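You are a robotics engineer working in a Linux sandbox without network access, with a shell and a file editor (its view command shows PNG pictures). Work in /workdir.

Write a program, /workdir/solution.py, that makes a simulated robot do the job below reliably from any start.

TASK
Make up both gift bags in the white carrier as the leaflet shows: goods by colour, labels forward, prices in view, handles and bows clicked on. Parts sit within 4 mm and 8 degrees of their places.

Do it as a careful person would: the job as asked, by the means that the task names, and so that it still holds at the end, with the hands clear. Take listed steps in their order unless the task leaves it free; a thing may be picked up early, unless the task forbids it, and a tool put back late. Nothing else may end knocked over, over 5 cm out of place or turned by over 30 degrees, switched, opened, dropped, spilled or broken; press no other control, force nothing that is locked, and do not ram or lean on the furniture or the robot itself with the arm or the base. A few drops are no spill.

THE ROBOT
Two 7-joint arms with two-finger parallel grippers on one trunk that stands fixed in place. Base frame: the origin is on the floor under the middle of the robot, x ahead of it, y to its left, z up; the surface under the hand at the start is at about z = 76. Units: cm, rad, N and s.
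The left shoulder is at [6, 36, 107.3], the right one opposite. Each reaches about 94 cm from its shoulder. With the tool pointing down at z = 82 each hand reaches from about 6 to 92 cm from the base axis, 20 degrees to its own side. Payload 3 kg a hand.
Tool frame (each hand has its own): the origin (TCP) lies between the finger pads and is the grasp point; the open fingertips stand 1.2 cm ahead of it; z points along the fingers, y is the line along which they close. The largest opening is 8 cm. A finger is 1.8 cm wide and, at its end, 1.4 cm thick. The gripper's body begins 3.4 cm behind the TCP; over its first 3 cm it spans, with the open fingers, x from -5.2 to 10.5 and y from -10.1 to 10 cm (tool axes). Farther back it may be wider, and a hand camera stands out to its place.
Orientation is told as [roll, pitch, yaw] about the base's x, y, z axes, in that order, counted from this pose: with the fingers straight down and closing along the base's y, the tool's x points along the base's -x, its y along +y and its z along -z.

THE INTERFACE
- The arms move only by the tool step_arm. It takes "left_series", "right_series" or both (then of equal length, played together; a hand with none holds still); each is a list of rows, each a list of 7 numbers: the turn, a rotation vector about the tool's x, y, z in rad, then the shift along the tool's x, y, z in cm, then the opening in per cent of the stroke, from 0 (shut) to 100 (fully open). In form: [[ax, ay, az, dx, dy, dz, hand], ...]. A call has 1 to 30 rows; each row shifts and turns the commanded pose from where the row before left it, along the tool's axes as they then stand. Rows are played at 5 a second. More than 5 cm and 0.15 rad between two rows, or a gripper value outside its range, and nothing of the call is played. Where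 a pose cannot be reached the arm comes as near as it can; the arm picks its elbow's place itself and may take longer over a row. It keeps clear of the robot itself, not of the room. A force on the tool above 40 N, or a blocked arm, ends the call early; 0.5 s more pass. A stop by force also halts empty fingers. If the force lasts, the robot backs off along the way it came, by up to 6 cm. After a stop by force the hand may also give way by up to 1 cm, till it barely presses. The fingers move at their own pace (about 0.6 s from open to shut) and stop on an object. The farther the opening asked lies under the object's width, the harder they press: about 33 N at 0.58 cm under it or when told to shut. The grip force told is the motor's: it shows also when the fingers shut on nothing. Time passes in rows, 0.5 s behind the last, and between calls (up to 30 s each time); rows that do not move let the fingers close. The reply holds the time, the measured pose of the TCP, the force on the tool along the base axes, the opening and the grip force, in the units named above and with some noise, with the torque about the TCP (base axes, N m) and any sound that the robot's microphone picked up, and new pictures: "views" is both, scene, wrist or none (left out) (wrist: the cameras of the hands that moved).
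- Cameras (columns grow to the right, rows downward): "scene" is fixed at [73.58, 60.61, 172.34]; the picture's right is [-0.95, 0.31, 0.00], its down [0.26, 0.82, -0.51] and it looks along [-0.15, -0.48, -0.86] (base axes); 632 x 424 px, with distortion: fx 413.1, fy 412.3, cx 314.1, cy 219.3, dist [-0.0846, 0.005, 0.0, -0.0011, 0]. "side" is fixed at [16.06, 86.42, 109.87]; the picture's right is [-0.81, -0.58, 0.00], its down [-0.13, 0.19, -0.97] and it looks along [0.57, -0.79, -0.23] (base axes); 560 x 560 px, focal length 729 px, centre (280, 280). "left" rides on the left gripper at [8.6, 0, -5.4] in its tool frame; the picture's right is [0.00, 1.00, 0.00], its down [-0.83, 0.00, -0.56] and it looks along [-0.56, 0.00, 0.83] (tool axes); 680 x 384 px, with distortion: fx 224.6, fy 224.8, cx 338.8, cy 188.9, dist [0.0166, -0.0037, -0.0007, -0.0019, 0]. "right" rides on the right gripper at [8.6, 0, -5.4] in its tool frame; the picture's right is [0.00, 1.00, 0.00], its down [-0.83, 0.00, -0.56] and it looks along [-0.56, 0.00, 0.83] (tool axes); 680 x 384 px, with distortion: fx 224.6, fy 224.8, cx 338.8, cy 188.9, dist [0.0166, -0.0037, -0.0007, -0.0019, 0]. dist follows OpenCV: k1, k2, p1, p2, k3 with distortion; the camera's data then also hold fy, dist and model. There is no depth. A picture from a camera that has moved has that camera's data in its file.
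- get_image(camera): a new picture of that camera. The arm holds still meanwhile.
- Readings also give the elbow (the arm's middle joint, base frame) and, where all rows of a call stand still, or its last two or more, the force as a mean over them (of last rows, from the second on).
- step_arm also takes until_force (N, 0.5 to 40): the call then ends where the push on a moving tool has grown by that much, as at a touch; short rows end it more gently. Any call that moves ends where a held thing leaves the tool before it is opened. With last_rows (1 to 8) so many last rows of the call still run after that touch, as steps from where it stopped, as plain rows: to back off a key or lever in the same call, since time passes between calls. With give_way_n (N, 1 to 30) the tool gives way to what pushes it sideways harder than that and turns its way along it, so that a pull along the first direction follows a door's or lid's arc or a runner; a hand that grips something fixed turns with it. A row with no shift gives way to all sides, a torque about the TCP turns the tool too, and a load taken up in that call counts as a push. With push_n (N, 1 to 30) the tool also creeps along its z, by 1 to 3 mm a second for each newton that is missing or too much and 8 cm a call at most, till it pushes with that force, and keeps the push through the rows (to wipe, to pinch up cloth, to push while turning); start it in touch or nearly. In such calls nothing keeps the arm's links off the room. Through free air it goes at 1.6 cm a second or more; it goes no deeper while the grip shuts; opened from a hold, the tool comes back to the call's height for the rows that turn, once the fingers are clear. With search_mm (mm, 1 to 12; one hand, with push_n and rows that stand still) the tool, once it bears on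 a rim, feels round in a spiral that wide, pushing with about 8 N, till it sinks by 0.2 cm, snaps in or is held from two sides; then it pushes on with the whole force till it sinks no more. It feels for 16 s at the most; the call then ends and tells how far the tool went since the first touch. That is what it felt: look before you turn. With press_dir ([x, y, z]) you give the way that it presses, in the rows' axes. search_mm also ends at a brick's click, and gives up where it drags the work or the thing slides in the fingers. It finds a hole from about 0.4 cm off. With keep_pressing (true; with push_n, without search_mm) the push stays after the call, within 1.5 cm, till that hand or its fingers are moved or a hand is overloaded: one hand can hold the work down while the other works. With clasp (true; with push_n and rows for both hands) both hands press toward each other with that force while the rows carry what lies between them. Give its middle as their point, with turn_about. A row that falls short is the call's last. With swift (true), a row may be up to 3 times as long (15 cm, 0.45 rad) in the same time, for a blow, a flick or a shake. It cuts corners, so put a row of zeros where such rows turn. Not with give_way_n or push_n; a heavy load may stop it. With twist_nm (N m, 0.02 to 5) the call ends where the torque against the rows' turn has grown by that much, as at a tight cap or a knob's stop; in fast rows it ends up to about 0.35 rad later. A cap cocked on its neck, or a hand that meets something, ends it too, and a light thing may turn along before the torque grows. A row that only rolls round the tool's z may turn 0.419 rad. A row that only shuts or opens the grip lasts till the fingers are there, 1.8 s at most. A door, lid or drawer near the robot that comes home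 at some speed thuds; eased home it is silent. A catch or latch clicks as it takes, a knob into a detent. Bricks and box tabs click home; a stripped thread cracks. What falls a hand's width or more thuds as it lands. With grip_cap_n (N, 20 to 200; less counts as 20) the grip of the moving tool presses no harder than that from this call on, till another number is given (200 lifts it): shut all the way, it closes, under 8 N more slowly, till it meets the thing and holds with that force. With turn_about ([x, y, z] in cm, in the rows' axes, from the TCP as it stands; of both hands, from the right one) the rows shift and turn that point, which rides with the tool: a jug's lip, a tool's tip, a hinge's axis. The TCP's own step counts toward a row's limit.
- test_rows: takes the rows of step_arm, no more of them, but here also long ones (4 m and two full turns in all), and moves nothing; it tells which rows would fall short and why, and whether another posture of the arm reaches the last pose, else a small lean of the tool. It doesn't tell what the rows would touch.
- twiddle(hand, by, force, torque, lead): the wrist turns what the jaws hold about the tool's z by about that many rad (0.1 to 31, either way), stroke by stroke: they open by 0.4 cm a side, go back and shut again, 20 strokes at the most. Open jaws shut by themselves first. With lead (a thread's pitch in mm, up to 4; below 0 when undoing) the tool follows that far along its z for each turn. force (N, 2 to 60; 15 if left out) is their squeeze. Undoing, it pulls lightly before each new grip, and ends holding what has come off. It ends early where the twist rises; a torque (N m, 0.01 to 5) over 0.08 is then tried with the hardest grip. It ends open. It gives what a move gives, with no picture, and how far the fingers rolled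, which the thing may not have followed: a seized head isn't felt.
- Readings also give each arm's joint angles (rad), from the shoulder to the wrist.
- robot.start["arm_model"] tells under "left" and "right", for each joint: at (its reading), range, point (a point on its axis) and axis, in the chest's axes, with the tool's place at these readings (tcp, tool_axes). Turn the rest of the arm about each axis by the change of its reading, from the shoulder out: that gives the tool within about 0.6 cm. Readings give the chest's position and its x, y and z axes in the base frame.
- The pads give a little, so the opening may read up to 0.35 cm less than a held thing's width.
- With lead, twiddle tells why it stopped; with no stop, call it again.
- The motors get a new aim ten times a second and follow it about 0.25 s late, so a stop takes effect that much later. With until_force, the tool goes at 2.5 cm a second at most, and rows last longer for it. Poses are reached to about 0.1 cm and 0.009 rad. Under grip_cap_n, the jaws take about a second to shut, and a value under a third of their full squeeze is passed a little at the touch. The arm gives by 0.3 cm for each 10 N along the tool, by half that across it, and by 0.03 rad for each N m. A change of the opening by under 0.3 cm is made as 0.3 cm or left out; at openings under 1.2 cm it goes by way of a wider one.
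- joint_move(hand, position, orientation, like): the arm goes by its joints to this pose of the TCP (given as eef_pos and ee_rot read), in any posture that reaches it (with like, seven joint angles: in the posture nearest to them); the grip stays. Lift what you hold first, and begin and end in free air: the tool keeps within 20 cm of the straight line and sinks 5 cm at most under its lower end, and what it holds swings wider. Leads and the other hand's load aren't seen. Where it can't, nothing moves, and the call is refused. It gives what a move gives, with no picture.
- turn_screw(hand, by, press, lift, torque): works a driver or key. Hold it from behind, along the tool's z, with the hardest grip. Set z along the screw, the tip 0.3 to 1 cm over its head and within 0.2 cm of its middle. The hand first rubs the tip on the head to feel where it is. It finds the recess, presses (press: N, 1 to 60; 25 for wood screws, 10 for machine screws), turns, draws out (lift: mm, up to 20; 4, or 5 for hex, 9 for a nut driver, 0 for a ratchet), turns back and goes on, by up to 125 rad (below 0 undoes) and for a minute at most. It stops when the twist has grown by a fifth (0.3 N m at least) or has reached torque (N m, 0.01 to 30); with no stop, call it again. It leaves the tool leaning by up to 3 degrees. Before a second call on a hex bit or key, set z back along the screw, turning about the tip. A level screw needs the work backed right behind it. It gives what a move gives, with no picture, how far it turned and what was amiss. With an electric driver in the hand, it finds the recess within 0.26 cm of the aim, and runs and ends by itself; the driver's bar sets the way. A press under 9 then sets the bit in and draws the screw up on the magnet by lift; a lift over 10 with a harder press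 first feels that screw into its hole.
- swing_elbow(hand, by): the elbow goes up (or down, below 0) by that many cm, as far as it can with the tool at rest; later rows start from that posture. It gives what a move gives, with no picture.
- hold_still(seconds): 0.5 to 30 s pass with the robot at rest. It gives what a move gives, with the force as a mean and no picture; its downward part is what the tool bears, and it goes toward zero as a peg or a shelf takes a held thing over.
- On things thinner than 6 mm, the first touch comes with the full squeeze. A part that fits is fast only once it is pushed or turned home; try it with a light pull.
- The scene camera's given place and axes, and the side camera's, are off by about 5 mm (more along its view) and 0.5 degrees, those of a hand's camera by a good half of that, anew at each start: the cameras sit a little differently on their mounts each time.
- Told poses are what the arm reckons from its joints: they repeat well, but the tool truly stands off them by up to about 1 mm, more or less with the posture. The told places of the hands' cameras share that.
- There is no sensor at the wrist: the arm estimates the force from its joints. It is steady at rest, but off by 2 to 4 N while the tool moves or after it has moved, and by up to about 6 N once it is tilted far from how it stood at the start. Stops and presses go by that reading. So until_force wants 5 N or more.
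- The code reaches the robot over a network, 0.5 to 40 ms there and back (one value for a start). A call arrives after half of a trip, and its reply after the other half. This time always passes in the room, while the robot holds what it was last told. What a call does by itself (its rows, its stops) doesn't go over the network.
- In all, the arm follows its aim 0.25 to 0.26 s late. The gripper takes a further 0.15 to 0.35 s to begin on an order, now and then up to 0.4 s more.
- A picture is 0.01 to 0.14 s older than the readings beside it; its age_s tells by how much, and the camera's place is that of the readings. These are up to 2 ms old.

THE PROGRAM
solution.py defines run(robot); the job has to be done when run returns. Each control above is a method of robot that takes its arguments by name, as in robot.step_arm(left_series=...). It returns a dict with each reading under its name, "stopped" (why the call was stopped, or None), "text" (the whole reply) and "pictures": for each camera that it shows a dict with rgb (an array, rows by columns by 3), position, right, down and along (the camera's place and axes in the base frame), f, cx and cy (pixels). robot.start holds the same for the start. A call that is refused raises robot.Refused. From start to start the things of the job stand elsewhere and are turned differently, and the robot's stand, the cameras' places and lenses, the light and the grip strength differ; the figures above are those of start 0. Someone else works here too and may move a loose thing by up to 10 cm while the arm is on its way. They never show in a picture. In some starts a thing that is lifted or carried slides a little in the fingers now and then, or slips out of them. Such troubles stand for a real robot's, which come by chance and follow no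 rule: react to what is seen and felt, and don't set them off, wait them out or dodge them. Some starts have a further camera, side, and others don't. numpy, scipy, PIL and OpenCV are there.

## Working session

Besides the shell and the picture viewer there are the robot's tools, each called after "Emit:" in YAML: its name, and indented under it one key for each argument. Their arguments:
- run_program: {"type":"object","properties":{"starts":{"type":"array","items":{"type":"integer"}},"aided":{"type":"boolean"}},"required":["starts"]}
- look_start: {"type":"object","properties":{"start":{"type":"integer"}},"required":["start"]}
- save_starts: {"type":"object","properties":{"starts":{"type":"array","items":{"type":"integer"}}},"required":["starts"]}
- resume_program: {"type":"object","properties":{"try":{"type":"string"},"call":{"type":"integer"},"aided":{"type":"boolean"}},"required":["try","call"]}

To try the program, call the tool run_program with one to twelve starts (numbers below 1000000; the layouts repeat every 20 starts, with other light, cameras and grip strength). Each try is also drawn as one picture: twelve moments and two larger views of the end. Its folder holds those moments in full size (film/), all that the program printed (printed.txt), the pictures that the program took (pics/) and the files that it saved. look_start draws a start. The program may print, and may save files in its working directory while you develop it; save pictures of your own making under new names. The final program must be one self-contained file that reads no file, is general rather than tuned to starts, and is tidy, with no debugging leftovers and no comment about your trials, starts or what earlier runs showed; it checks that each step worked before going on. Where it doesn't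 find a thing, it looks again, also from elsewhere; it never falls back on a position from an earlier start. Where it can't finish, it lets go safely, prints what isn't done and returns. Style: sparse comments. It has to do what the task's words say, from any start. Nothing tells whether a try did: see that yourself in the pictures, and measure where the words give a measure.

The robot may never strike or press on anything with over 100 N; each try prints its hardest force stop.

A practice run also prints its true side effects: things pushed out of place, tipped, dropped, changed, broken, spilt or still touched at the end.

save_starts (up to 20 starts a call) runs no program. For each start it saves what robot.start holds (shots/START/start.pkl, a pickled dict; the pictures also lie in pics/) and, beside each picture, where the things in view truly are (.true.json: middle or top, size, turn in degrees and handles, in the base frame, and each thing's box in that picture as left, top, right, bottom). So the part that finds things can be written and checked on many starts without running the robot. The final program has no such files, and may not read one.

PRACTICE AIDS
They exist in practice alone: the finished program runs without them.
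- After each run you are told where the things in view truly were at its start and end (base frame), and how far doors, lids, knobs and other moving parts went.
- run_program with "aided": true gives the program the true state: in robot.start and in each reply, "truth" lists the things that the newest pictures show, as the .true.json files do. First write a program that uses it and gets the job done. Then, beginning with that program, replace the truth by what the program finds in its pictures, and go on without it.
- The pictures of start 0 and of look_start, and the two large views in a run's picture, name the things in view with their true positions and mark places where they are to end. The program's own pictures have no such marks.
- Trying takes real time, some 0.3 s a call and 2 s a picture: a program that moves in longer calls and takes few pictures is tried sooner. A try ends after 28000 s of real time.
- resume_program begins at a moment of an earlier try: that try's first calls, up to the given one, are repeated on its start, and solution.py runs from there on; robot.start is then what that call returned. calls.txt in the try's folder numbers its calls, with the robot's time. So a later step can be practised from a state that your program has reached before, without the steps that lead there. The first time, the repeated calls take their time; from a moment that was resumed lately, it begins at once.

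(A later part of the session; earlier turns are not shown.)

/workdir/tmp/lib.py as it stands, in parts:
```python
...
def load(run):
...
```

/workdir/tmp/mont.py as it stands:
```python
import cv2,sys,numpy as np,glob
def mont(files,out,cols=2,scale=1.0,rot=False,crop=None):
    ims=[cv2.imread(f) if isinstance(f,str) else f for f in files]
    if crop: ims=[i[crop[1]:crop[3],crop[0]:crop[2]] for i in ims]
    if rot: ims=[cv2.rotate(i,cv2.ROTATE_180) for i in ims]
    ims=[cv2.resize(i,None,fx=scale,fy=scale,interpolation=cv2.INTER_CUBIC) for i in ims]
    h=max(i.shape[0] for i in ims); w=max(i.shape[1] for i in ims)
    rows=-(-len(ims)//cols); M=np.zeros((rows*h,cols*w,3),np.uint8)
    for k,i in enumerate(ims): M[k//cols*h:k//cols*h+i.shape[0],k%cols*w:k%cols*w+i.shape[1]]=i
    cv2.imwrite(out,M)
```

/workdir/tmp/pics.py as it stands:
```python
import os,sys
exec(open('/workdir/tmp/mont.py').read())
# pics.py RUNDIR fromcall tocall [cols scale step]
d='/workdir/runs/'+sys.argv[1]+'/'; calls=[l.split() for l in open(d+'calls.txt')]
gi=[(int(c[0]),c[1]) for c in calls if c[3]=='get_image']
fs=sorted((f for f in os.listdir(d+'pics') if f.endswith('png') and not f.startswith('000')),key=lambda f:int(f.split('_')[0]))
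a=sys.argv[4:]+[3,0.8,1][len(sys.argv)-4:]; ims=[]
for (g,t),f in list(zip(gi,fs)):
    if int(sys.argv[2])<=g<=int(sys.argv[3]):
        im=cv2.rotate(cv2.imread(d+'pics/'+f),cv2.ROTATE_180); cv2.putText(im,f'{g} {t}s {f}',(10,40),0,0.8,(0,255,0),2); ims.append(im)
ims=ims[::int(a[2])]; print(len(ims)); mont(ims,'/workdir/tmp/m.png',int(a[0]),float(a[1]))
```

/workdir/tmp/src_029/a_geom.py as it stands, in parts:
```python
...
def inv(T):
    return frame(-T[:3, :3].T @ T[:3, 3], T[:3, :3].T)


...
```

View /workdir/tmp/m.png

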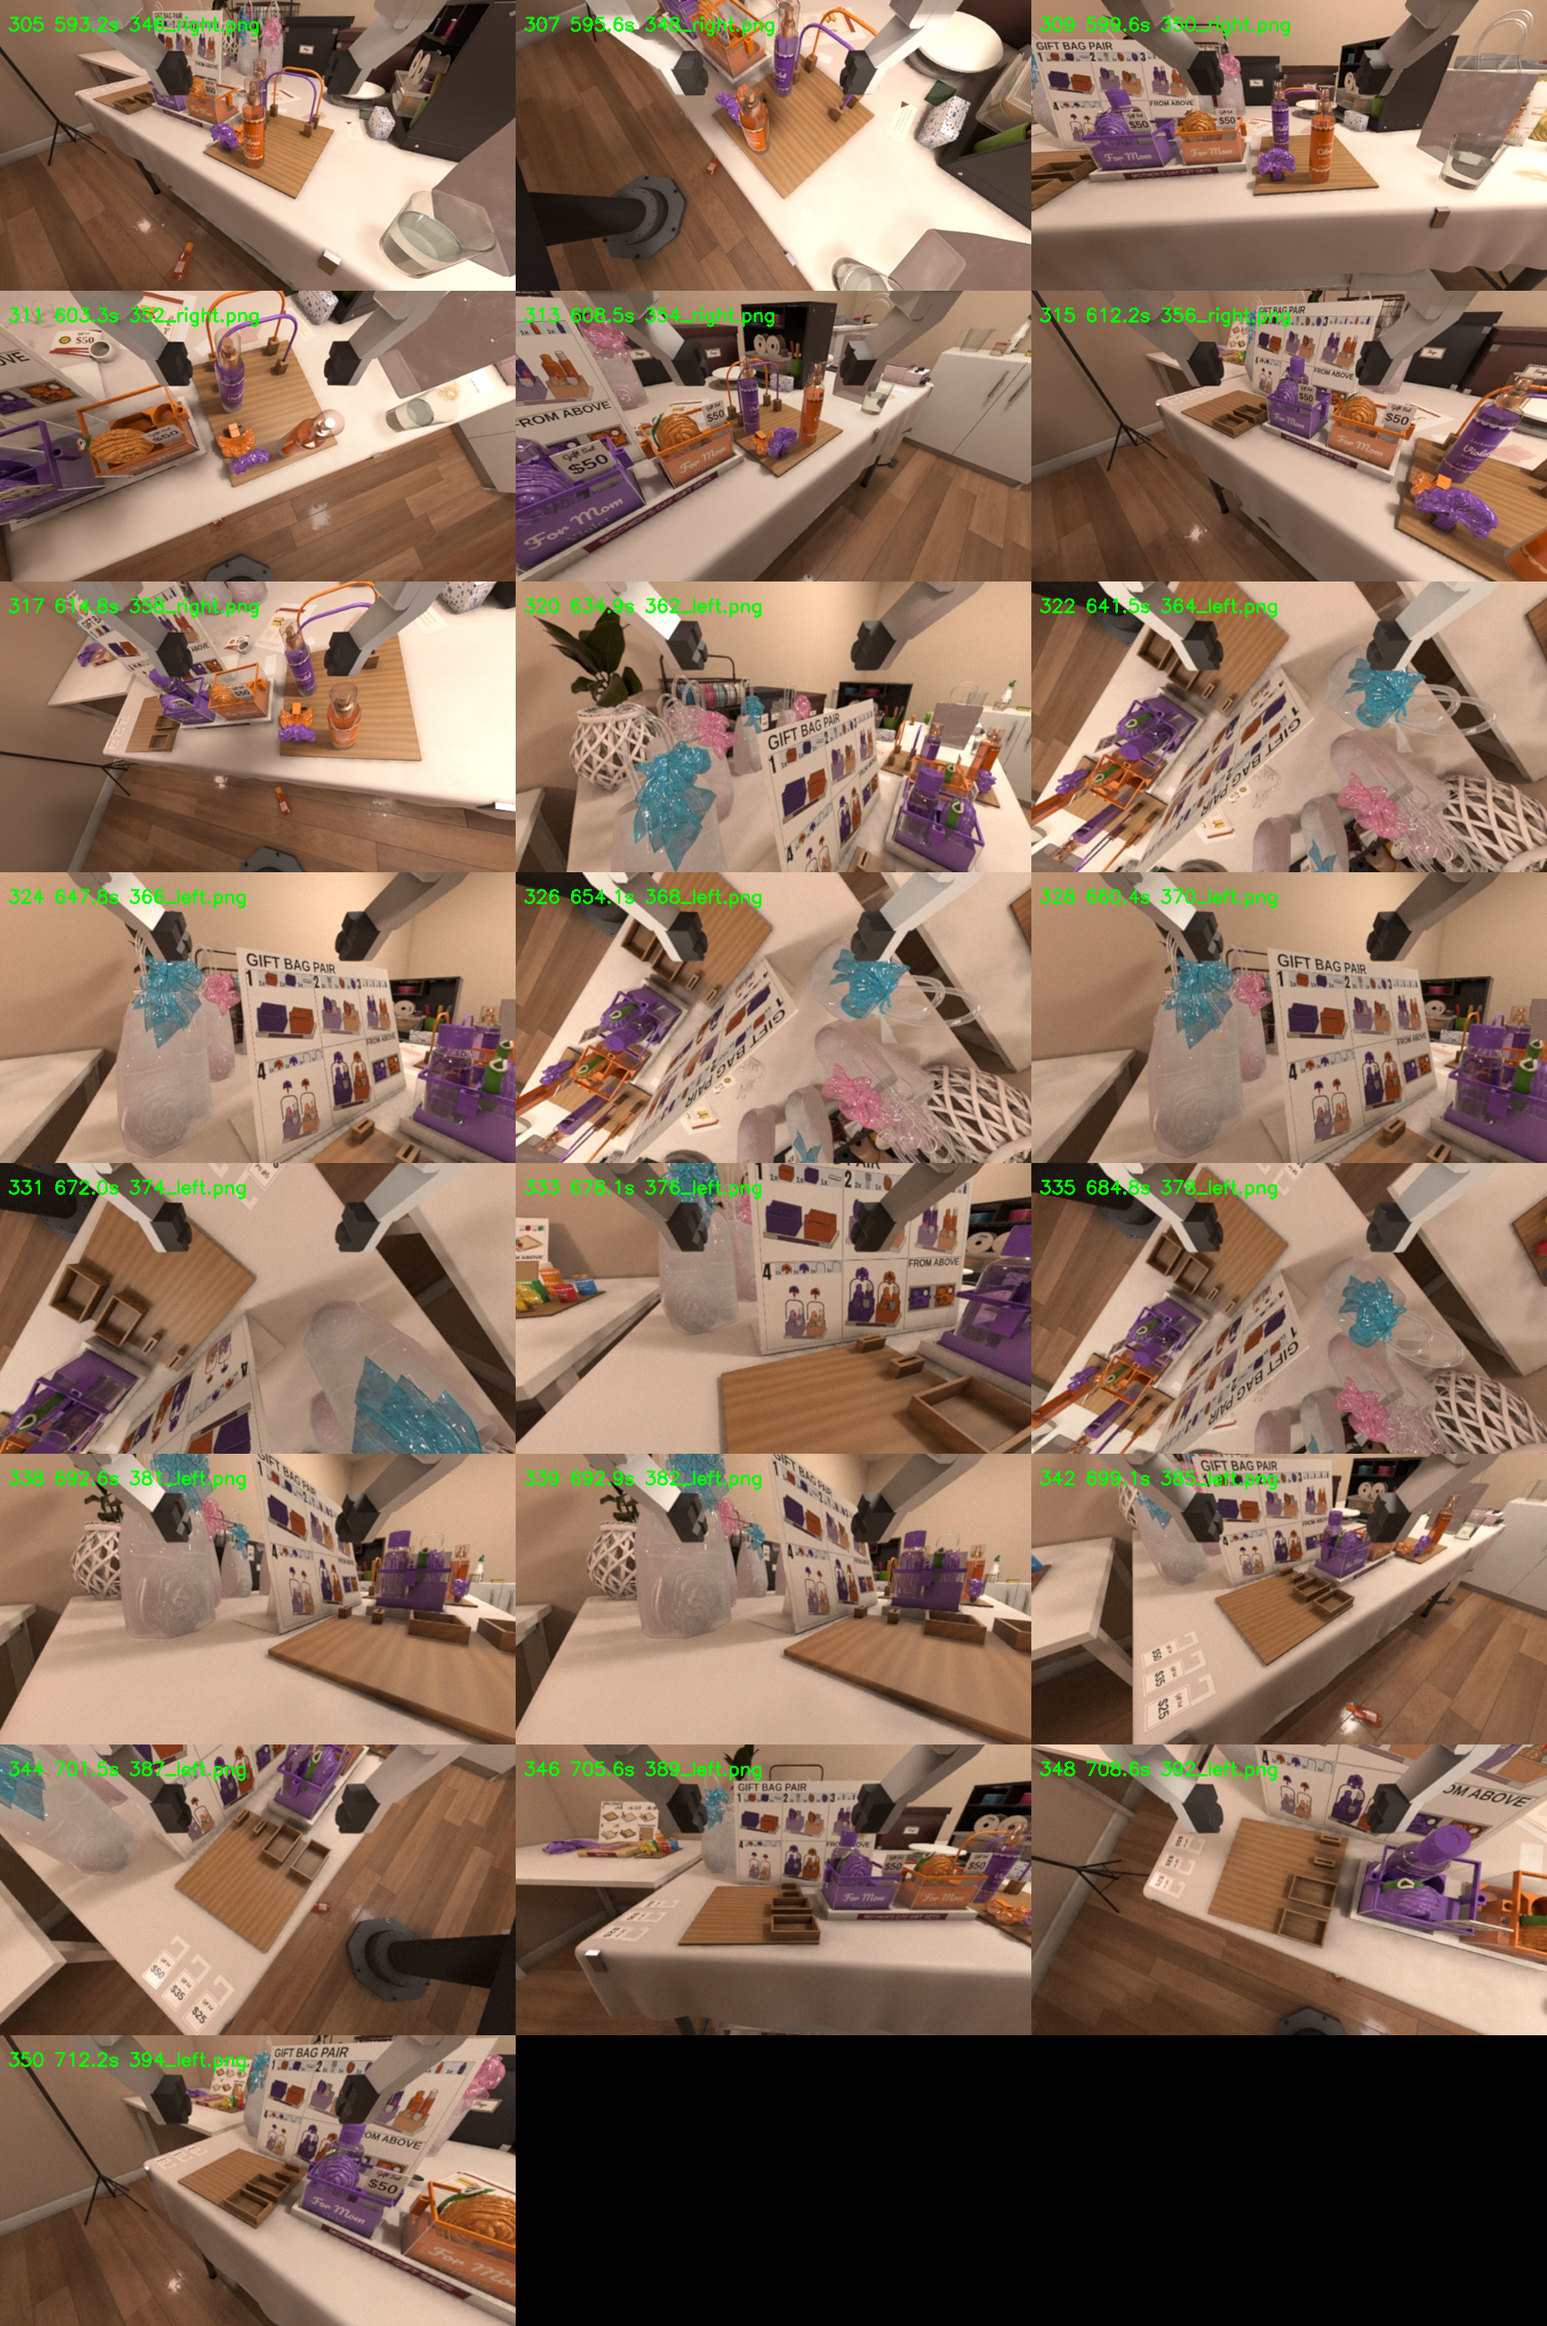

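```bash
cd /workdir && awk '$2>470 && $2<565' runs/029_start190/calls.txt | awk '{printf "%s:%s%s ", $1,$2,($4=="get_image"?"*":"")}'; echo; python - <<'E'
import os,json,numpy as np
from scipy.spatial.transform import Rotation
d='runs/029_start190/'; calls=[l.split() for l in open(d+'calls.txt')]
gi=[(int(c[0]),c[1]) for c in calls if c[3]=='get_image']
fs=sorted((f for f in os.listdir(d+'pics') if f.endswith('png') and not f.startswith('000')),key=lambda f:int(f.split('_')[0]))
cam=np.eye(4); cam[:3,3]=(8.6,0,-5.4); cam[:3,:3]=np.array([[0,1,0],[-.83,0,-.56],[-.56,0,.83]]).T
for (g,t),f in zip(gi,fs):
    if 235<g<282:
        j=json.load(open(d+'pics/'+f[:-3]+'json')); T=np.eye(4); T[:3,3]=j['position']; T[:3,:3]=np.array([j['right'],j['down'],j['along']]).T; T=T@np.linalg.inv(cam)
        print(g,t,f,T[:3,3].round(1),T[:3,2].round(2),T[:3,1].round(2))
E
python tmp/pics.py 029_start190 255 278 3 0.6
```

```text
246:470.2 247:470.2* 248:475.6 249:475.6* 250:477.1 251:478.1 252:479.6 253:481.0 254:482.9 255:486.9 256:489.0 257:490.3 258:492.1 259:492.1* 260:492.1* 261:497.6 262:502.6 263:502.6* 264:503.8 265:506.0 266:507.9 267:509.8 268:511.1 269:516.5 270:517.6 271:519.0 272:520.7 273:524.1 274:531.2 275:531.2* 276:538.3 277:539.2 278:539.2* 279:544.1 280:544.1* 281:549.6 282:549.7* 283:556.8 284:559.7 285:559.8* 286:563.8 
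238 450.4 274_right.png [ 65.2 -44.2  97.6] [ 0.42  0.25 -0.87] [-0.52  0.86 -0.  ]
245 465.4 281_right.png [ 79.6  10.7 104.7] [ 0.42  0.28 -0.86] [-0.55  0.83  0.  ]
247 470.2 283_left.png [ 78.7  23.8 100.3] [-0.01 -0.91 -0.41] [ 1.   -0.01 -0.  ]
249 475.6 286_left.png [58.8 14.8 98.6] [ 0.71 -0.19 -0.67] [0.26 0.96 0.  ]
259 492.1 296_left.png [58.8 14.8 98.6] [ 0.71 -0.19 -0.67] [0.26 0.96 0.  ]
260 492.1 297_right.png [77.3  9.4 98.1] [ 0.41  0.28 -0.86] [-0.56  0.83  0.  ]
263 502.6 301_right.png [ 80.8 -42.4  98.1] [ 0.08  0.25 -0.96] [-0.95  0.32  0.  ]
275 531.2 314_right.png [58.2  2.8 85.3] [ 0.66 -0.67 -0.34] [-0.71 -0.71  0.  ]
278 539.2 317_right.png [ 74.9 -22.8 102.9] [-0.02  0.06 -1.  ] [-0.97 -0.26 -0.  ]
280 544.1 319_right.png [ 55.6 -19.8  98.5] [ 0.3   0.17 -0.94] [-0.5   0.87  0.  ]
5
```

View /workdir/tmp/m.png

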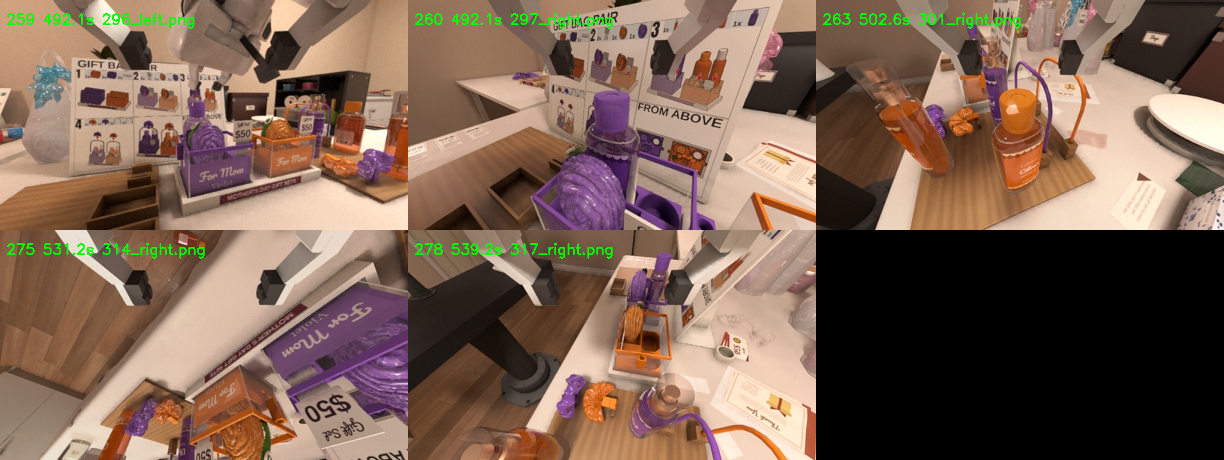

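```bash
cd /workdir && cat tmp/slides.py tmp/drops.py; sed -n 40,70p src/c_parts.py; sed -n 1,39p src/c_parts.py | grep -n -A16 "def fingers"; grep -n "PALM =" -A8 src/*.py | head -24
```

```text
import re,sys,glob
import numpy as np
for run in sys.argv[1:]:
  for f in sorted(glob.glob('/workdir/runs/%03d_*/trace.txt'%int(run))):
    ctx=None; out=[]
    for l in open(f):
        m=re.match(r' ((?:purple |orange )?\w+) (seat|hand_over|rest|fetch|verify|seek|inspect)',l)
        if m: ctx=m.groups(); first=True
        m=re.match(r'    fit \[.*?\] (.*?) s([\d./]+) n\d+ d \[(.*?)\|(.*?)\]',l)
        if m and ctx and ctx[1] in('seat','hand_over','rest') and m[1]==ctx[0] and first:
            first=False; d=np.array(m[3].split(),float); a=np.array(m[4].split(),float)
            if 'bow' not in m[1] and (np.linalg.norm(d)>0.38 or np.linalg.norm(a[:2])>3.5): out.append(f'{m[1]} {ctx[1]} {m[3]}|{m[4]}')
    print(f.split('/')[-2],'; '.join(out))
import glob,re
for f in sorted(glob.glob('/workdir/runs/0[12][0-9]_start*/trace.txt')):
    r=int(f.split('/')[3][:3])
    if r<18 or r in (20,23): continue
    L=open(f).read().split('\n'); last=None; ctx=''
    for i,l in enumerate(L):
        if re.match(r' \w.* fetch ',l): ctx=l; k=i
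        if ('slipped out' in l or 'left the tool' in l) and (last is None or last<k):
            last=i; calls=[x for x in L[k:i+1] if re.match(r'  #\d+ [\d.]+ ',x)]
            ev=[j for j,x in enumerate(calls) if 'left the tool' in x or 'thud' in x]
            shut=[j for j,x in enumerate(calls) if re.match(r'  #\d+ [\d.]+ . 2  ',x)]
            g=lambda x: re.search(r'#\d+ ([\d.]+).*?\[([^\]]*)\]',x).groups()
            e=calls[ev[0]] if ev else calls[-3]
            print(f.split('/')[3],ctx[:42].ljust(42),'| shut',g(calls[shut[0]]) if shut else None,'| drop',g(e),'thud'*('thud' in e), 'ok' if 'made up' in open(f.replace('trace','printed')).read() else 'FAIL')
        solids.append(box((s * 6.44, s * 7.8), (-0.78, 0.78), (5.7, 9.15), TINT))
        marks.append(mark(ring(s * 7.1, 0, 9.15, 0.45, 10), EZ))
    return Shape(solids, marks)


def carrier_shape():
    solids = [box((-16.5, 16.5), (s * 5.62, s * 6.6), (0, 2.4), PLAIN) for s in (-1, 1)]
    solids += [box(xs, (-6.6, 6.6), (0, 2.4), PLAIN) for xs in ((-16.5, -15.52), (-2.1, 2.1), (15.52, 16.5))]
    return Shape(solids + [box((-16, 16), (-6, 6), (0, 0.95))], prints=[Print("carrier", 0.15, 2.25, flat(-6.6))], step=0.8)


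def handle_shape():
    arc = [(2.6 + 4.5 * np.cos(a), 0, 11.6 + 4.5 * np.sin(a)) for a in np.linspace(0, np.pi / 2, 9)]
    half = np.array([(7.1, 0, 0)] + arc)
    line = np.vstack([half, half[::-1] * (-1, 1, 1)])
    return Shape([rod(a, b, 0.3, TINT) for a, b in zip(line, line[1:])], step=0.4)


def gel_shape():
    prints = [Print(colour + " gel", 0.1, 11.8, wrapped(3.3, 2.25), colour) for colour in COLOURS]
    return Shape([lathe([(1.82, 13.9), (1.82, 16.85), (1.7, 17)], TINT),
                  lathe([(2.6, 0.2), (3.15, 1.1), (3.2, 2.0), (3.2, 11.2), (2.7, 12.7)], TINT, squash=0.675),
                  lathe([(2.7, 0), (3.3, 1), (3.3, 12), (2, 13.9)], CLEAR, 16, 0.69)],
                 prints=prints + [Print("gel back", 0.1, 7.8, wrapped(-3.3, -2.25))])


def mist_shape():
    return Shape([lathe([(2.15, 0.2), (2.15, 13.7)], TINT), lathe([(1.17, 15.0), (1.17, 16.65)], PLAIN),
                  lathe([(0.6, 17.2), (0.6, 18.7)], PLAIN, 16),
                  lathe([(2.25, 0), (2.25, 14.3), (1.6, 15)], CLEAR, 16), lathe([(1.6, 15), (1.6, 19.4)], CLEAR, 16)],
                 prints=[Print(colour + " mist", 0.1, 13.4, wrapped(2.25, 2.25), colour) for colour in COLOURS])
20:def fingers(opening):
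21-    levels = ((0.9, 1.4, 1.2), (1.0, 1.55, -0.7), (1.05, 2.6, -2.6), (1.05, 2.6, -3.5))
22-    return Shape([Solid([(x, side * (opening / 2 + y), z) for half, thick, z in levels
23-                         for x in (-half, half) for y in (0, thick)], BULK) for side in (-1, 1)], step=0.4)
24-
25-
26-def oblong(xs, ys, z):
27-    return [(xs[0], ys[0], z), (xs[1], ys[0], z), (xs[1], ys[1], z), (xs[0], ys[1], z)]
28-
29-
30-def tote_shape():
31-    solids = [box((-6.45, 6.45), (-5.35, 5.35), (0, 0.2), TINT), box((-6.15, 6.15), (-5.05, 0.05), (0.2, 7), TINT),
32-              box((-6.15, 6.15), (0, 5.05), (0.2, 3.5), TINT)]
33-    octagon = [(x - 2.6, y + 2.62, 3.5) for x, y in ((3.4, 1.15), (2.15, 2.4), (-2.15, 2.4), (-3.4, 1.15),
34-                                                     (-3.4, -1.15), (-2.15, -2.4), (2.15, -2.4), (3.4, -1.15))]
35-    marks = [mark(corners, EZ) for corners in (octagon, ring(3.65, 2.6, 3.5, 2.4, 40), oblong((2.75, 6.05), (-4.6, -4.2), 7),
36-                                               oblong((-6.1, 2.35), (-5, -0.25), 7))]
src/c_parts.py:13:PALM = Shape([Solid(mirrored([(1.9, 10.2, -3.4), (3.2, 10.3, -8), (3.2, 10.3, -10.5)]), BULK),
src/c_parts.py-14-              box((-5.3, 0), (-1.5, 1.5), (-9.5, -4.2)), box((8.75, 10.7), (-1.5, 1.5), (-8.1, -4.4)),
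src/c_parts.py-15-              rod((3, 0, -10), (9, 0, -7.2), 0.9, BULK, 6), lathe([(4.7, -10), (5.2, -29)], BULK, 8),
src/c_parts.py-16-              rod((0, 0, -14), (-6.3, -6.3, -14), 3.2, BULK, 6)], step=1.3)
src/c_parts.py-17-
src/c_parts.py-18-
src/c_parts.py-19-@lru_cache(None)
src/c_parts.py-20-def fingers(opening):
src/c_parts.py-21-    levels = ((0.9, 1.4, 1.2), (1.0, 1.55, -0.7), (1.05, 2.6, -2.6), (1.05, 2.6, -3.5))
```

```bash
cd /workdir && cat > tmp/hands.py <<'E'
import os,json,sys,numpy as np
d='/workdir/runs/'+sys.argv[1]+'/'; calls=[l.split() for l in open(d+'calls.txt')]
gi=[(int(c[0]),c[1]) for c in calls if c[3]=='get_image']
fs=sorted((f for f in os.listdir(d+'pics') if f.endswith('png') and not f.startswith('000')),key=lambda f:int(f.split('_')[0]))
cam=np.eye(4); cam[:3,3]=(8.6,0,-5.4); cam[:3,:3]=np.array([[0,1,0],[-.83,0,-.56],[-.56,0,.83]]).T
for (g,t),f in zip(gi,fs):
    if int(sys.argv[2])<=g<=int(sys.argv[3]):
        j=json.load(open(d+'pics/'+f[:-3]+'json')); T=np.eye(4); T[:3,3]=j['position']; T[:3,:3]=np.array([j['right'],j['down'],j['along']]).T; T=T@np.linalg.inv(cam)
        print(g,t,f[:-4],T[:3,3].round(1),T[:3,2].round(2),T[:3,1].round(2))
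E
python tmp/hands.py 029_start192 215 290
```

```text
215 450.9 250_left [69.7  9.8 96.2] [-0.28 -0.49 -0.83] [ 0.87 -0.5   0.  ]
217 456.2 252_left [53.8 18.  94.2] [ 0.37 -0.65 -0.66] [0.87 0.49 0.  ]
223 466.1 259_left [53.8 18.  94.3] [ 0.37 -0.65 -0.66] [0.87 0.49 0.  ]
224 466.1 260_right [63.  -0.7 97.9] [ 0.17  0.11 -0.98] [-0.62  0.79 -0.02]
227 475.4 263_left [64.  -0.3 97.5] [ 0.01 -0.01 -1.  ] [-0.24 -0.97  0.01]
240 506.9 277_right [51.  12.9 85.4] [ 0.66 -0.66 -0.34] [-0.71 -0.71  0.  ]
243 517.7 281_right [ 67.8 -12.6 102.9] [-0.01  0.07 -1.  ] [-0.96 -0.26 -0.  ]
245 521.6 283_right [ 51.5 -13.6  98.5] [ 0.24  0.24 -0.94] [-0.71  0.7  -0.  ]
247 528.4 285_right [51.  13.  85.5] [ 0.67 -0.66 -0.34] [-0.7  -0.71 -0.  ]
250 540.0 288_right [ 75.4  -6.6 102.9] [-0.05  0.03 -1.  ] [-0.49 -0.87 -0.  ]
253 547.6 292_left [ 52.1  46.4 102.5] [ 0.25 -0.18 -0.95] [ 0.58  0.81 -0.  ]
255 550.0 294_left [ 66.4  40.7 105.6] [-0.16  0.2  -0.96] [ 0.78  0.62 -0.  ]
257 554.6 296_left [47.2 26.6 99.5] [ 0.49  0.02 -0.87] [-0.05  1.   -0.  ]
259 558.8 298_left [ 71.3  25.  105.8] [-0.39 -0.03 -0.92] [-0.34  0.93  0.12]
261 562.4 300_left [ 53.7  10.4 101.8] [ 0.26  0.22 -0.94] [-0.65  0.76 -0.  ]
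263 567.0 302_left [ 68.4   8.  104. ] [-0.34 -0.   -0.94] [ 0.  1. -0.]
265 572.6 304_left [ 50.8   9.7 100.9] [ 0.27 -0.22 -0.94] [ 0.63  0.78 -0.  ]
267 575.2 307_left [ 62.8  29.9 109.6] [-0.27 -0.36 -0.89] [ 0.16  0.9  -0.41]
270 579.7 310_right [ 52.1 -46.4 102.4] [ 0.25  0.18 -0.95] [-0.58  0.81  0.  ]
272 582.1 312_right [ 66.3 -40.6 105.5] [-0.16 -0.2  -0.97] [-0.78  0.62 -0.01]
274 586.1 314_right [ 47.  -26.6  99.5] [ 0.49 -0.03 -0.87] [ 0.05  1.   -0.  ]
276 589.8 316_right [ 71.1 -24.9 105.8] [-0.39  0.03 -0.92] [ 0.34  0.93 -0.11]
278 593.4 318_right [ 53.4 -10.4 101.8] [ 0.26 -0.22 -0.94] [0.64 0.76 0.  ]
280 598.1 320_right [ 68.  -8. 104.] [-0.34 -0.   -0.94] [-0.01  1.    0.  ]
283 605.5 324_right [ 50.5  -9.8 100.9] [ 0.27  0.22 -0.94] [-0.63  0.77 -0.  ]
285 608.0 326_right [ 62.6 -29.9 109.6] [-0.27  0.37 -0.89] [-0.16  0.89  0.42]
288 632.0 329_left [63.3 10.5 91.1] [ 0.06 -0.04 -1.  ] [ 0.5   0.87 -0.  ]
290 636.0 331_left [65.1  3.8 91.1] [ 0.03  0.06 -1.  ] [-0.86  0.5   0.  ]
```

```bash
cd /workdir && ls && wc -l src/*.py
```

```text
build.sh
pics
runs
shots
solution.py
src
start0
tmp
   144 src/a_geom.py
   200 src/b_shapes.py
    67 src/b_templates.py
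   158 src/c_parts.py
   172 src/d_sight.py
    12 src/e1.py
    24 src/e2.py
    39 src/e3.py
    41 src/e4.py
    71 src/e5.py
     7 src/e6.py
    52 src/e_calib.py
   260 src/f_find.py
   310 src/g_motion.py
   307 src/h_plan.py
   130 src/i_look.py
   118 src/j_track.py
   337 src/k_work.py
    67 src/m_main.py
   111 src/x_dev.py
    17 src/x_drop.py
    92 src/x_explore.py
    42 src/xlib.py
  2778 total
```

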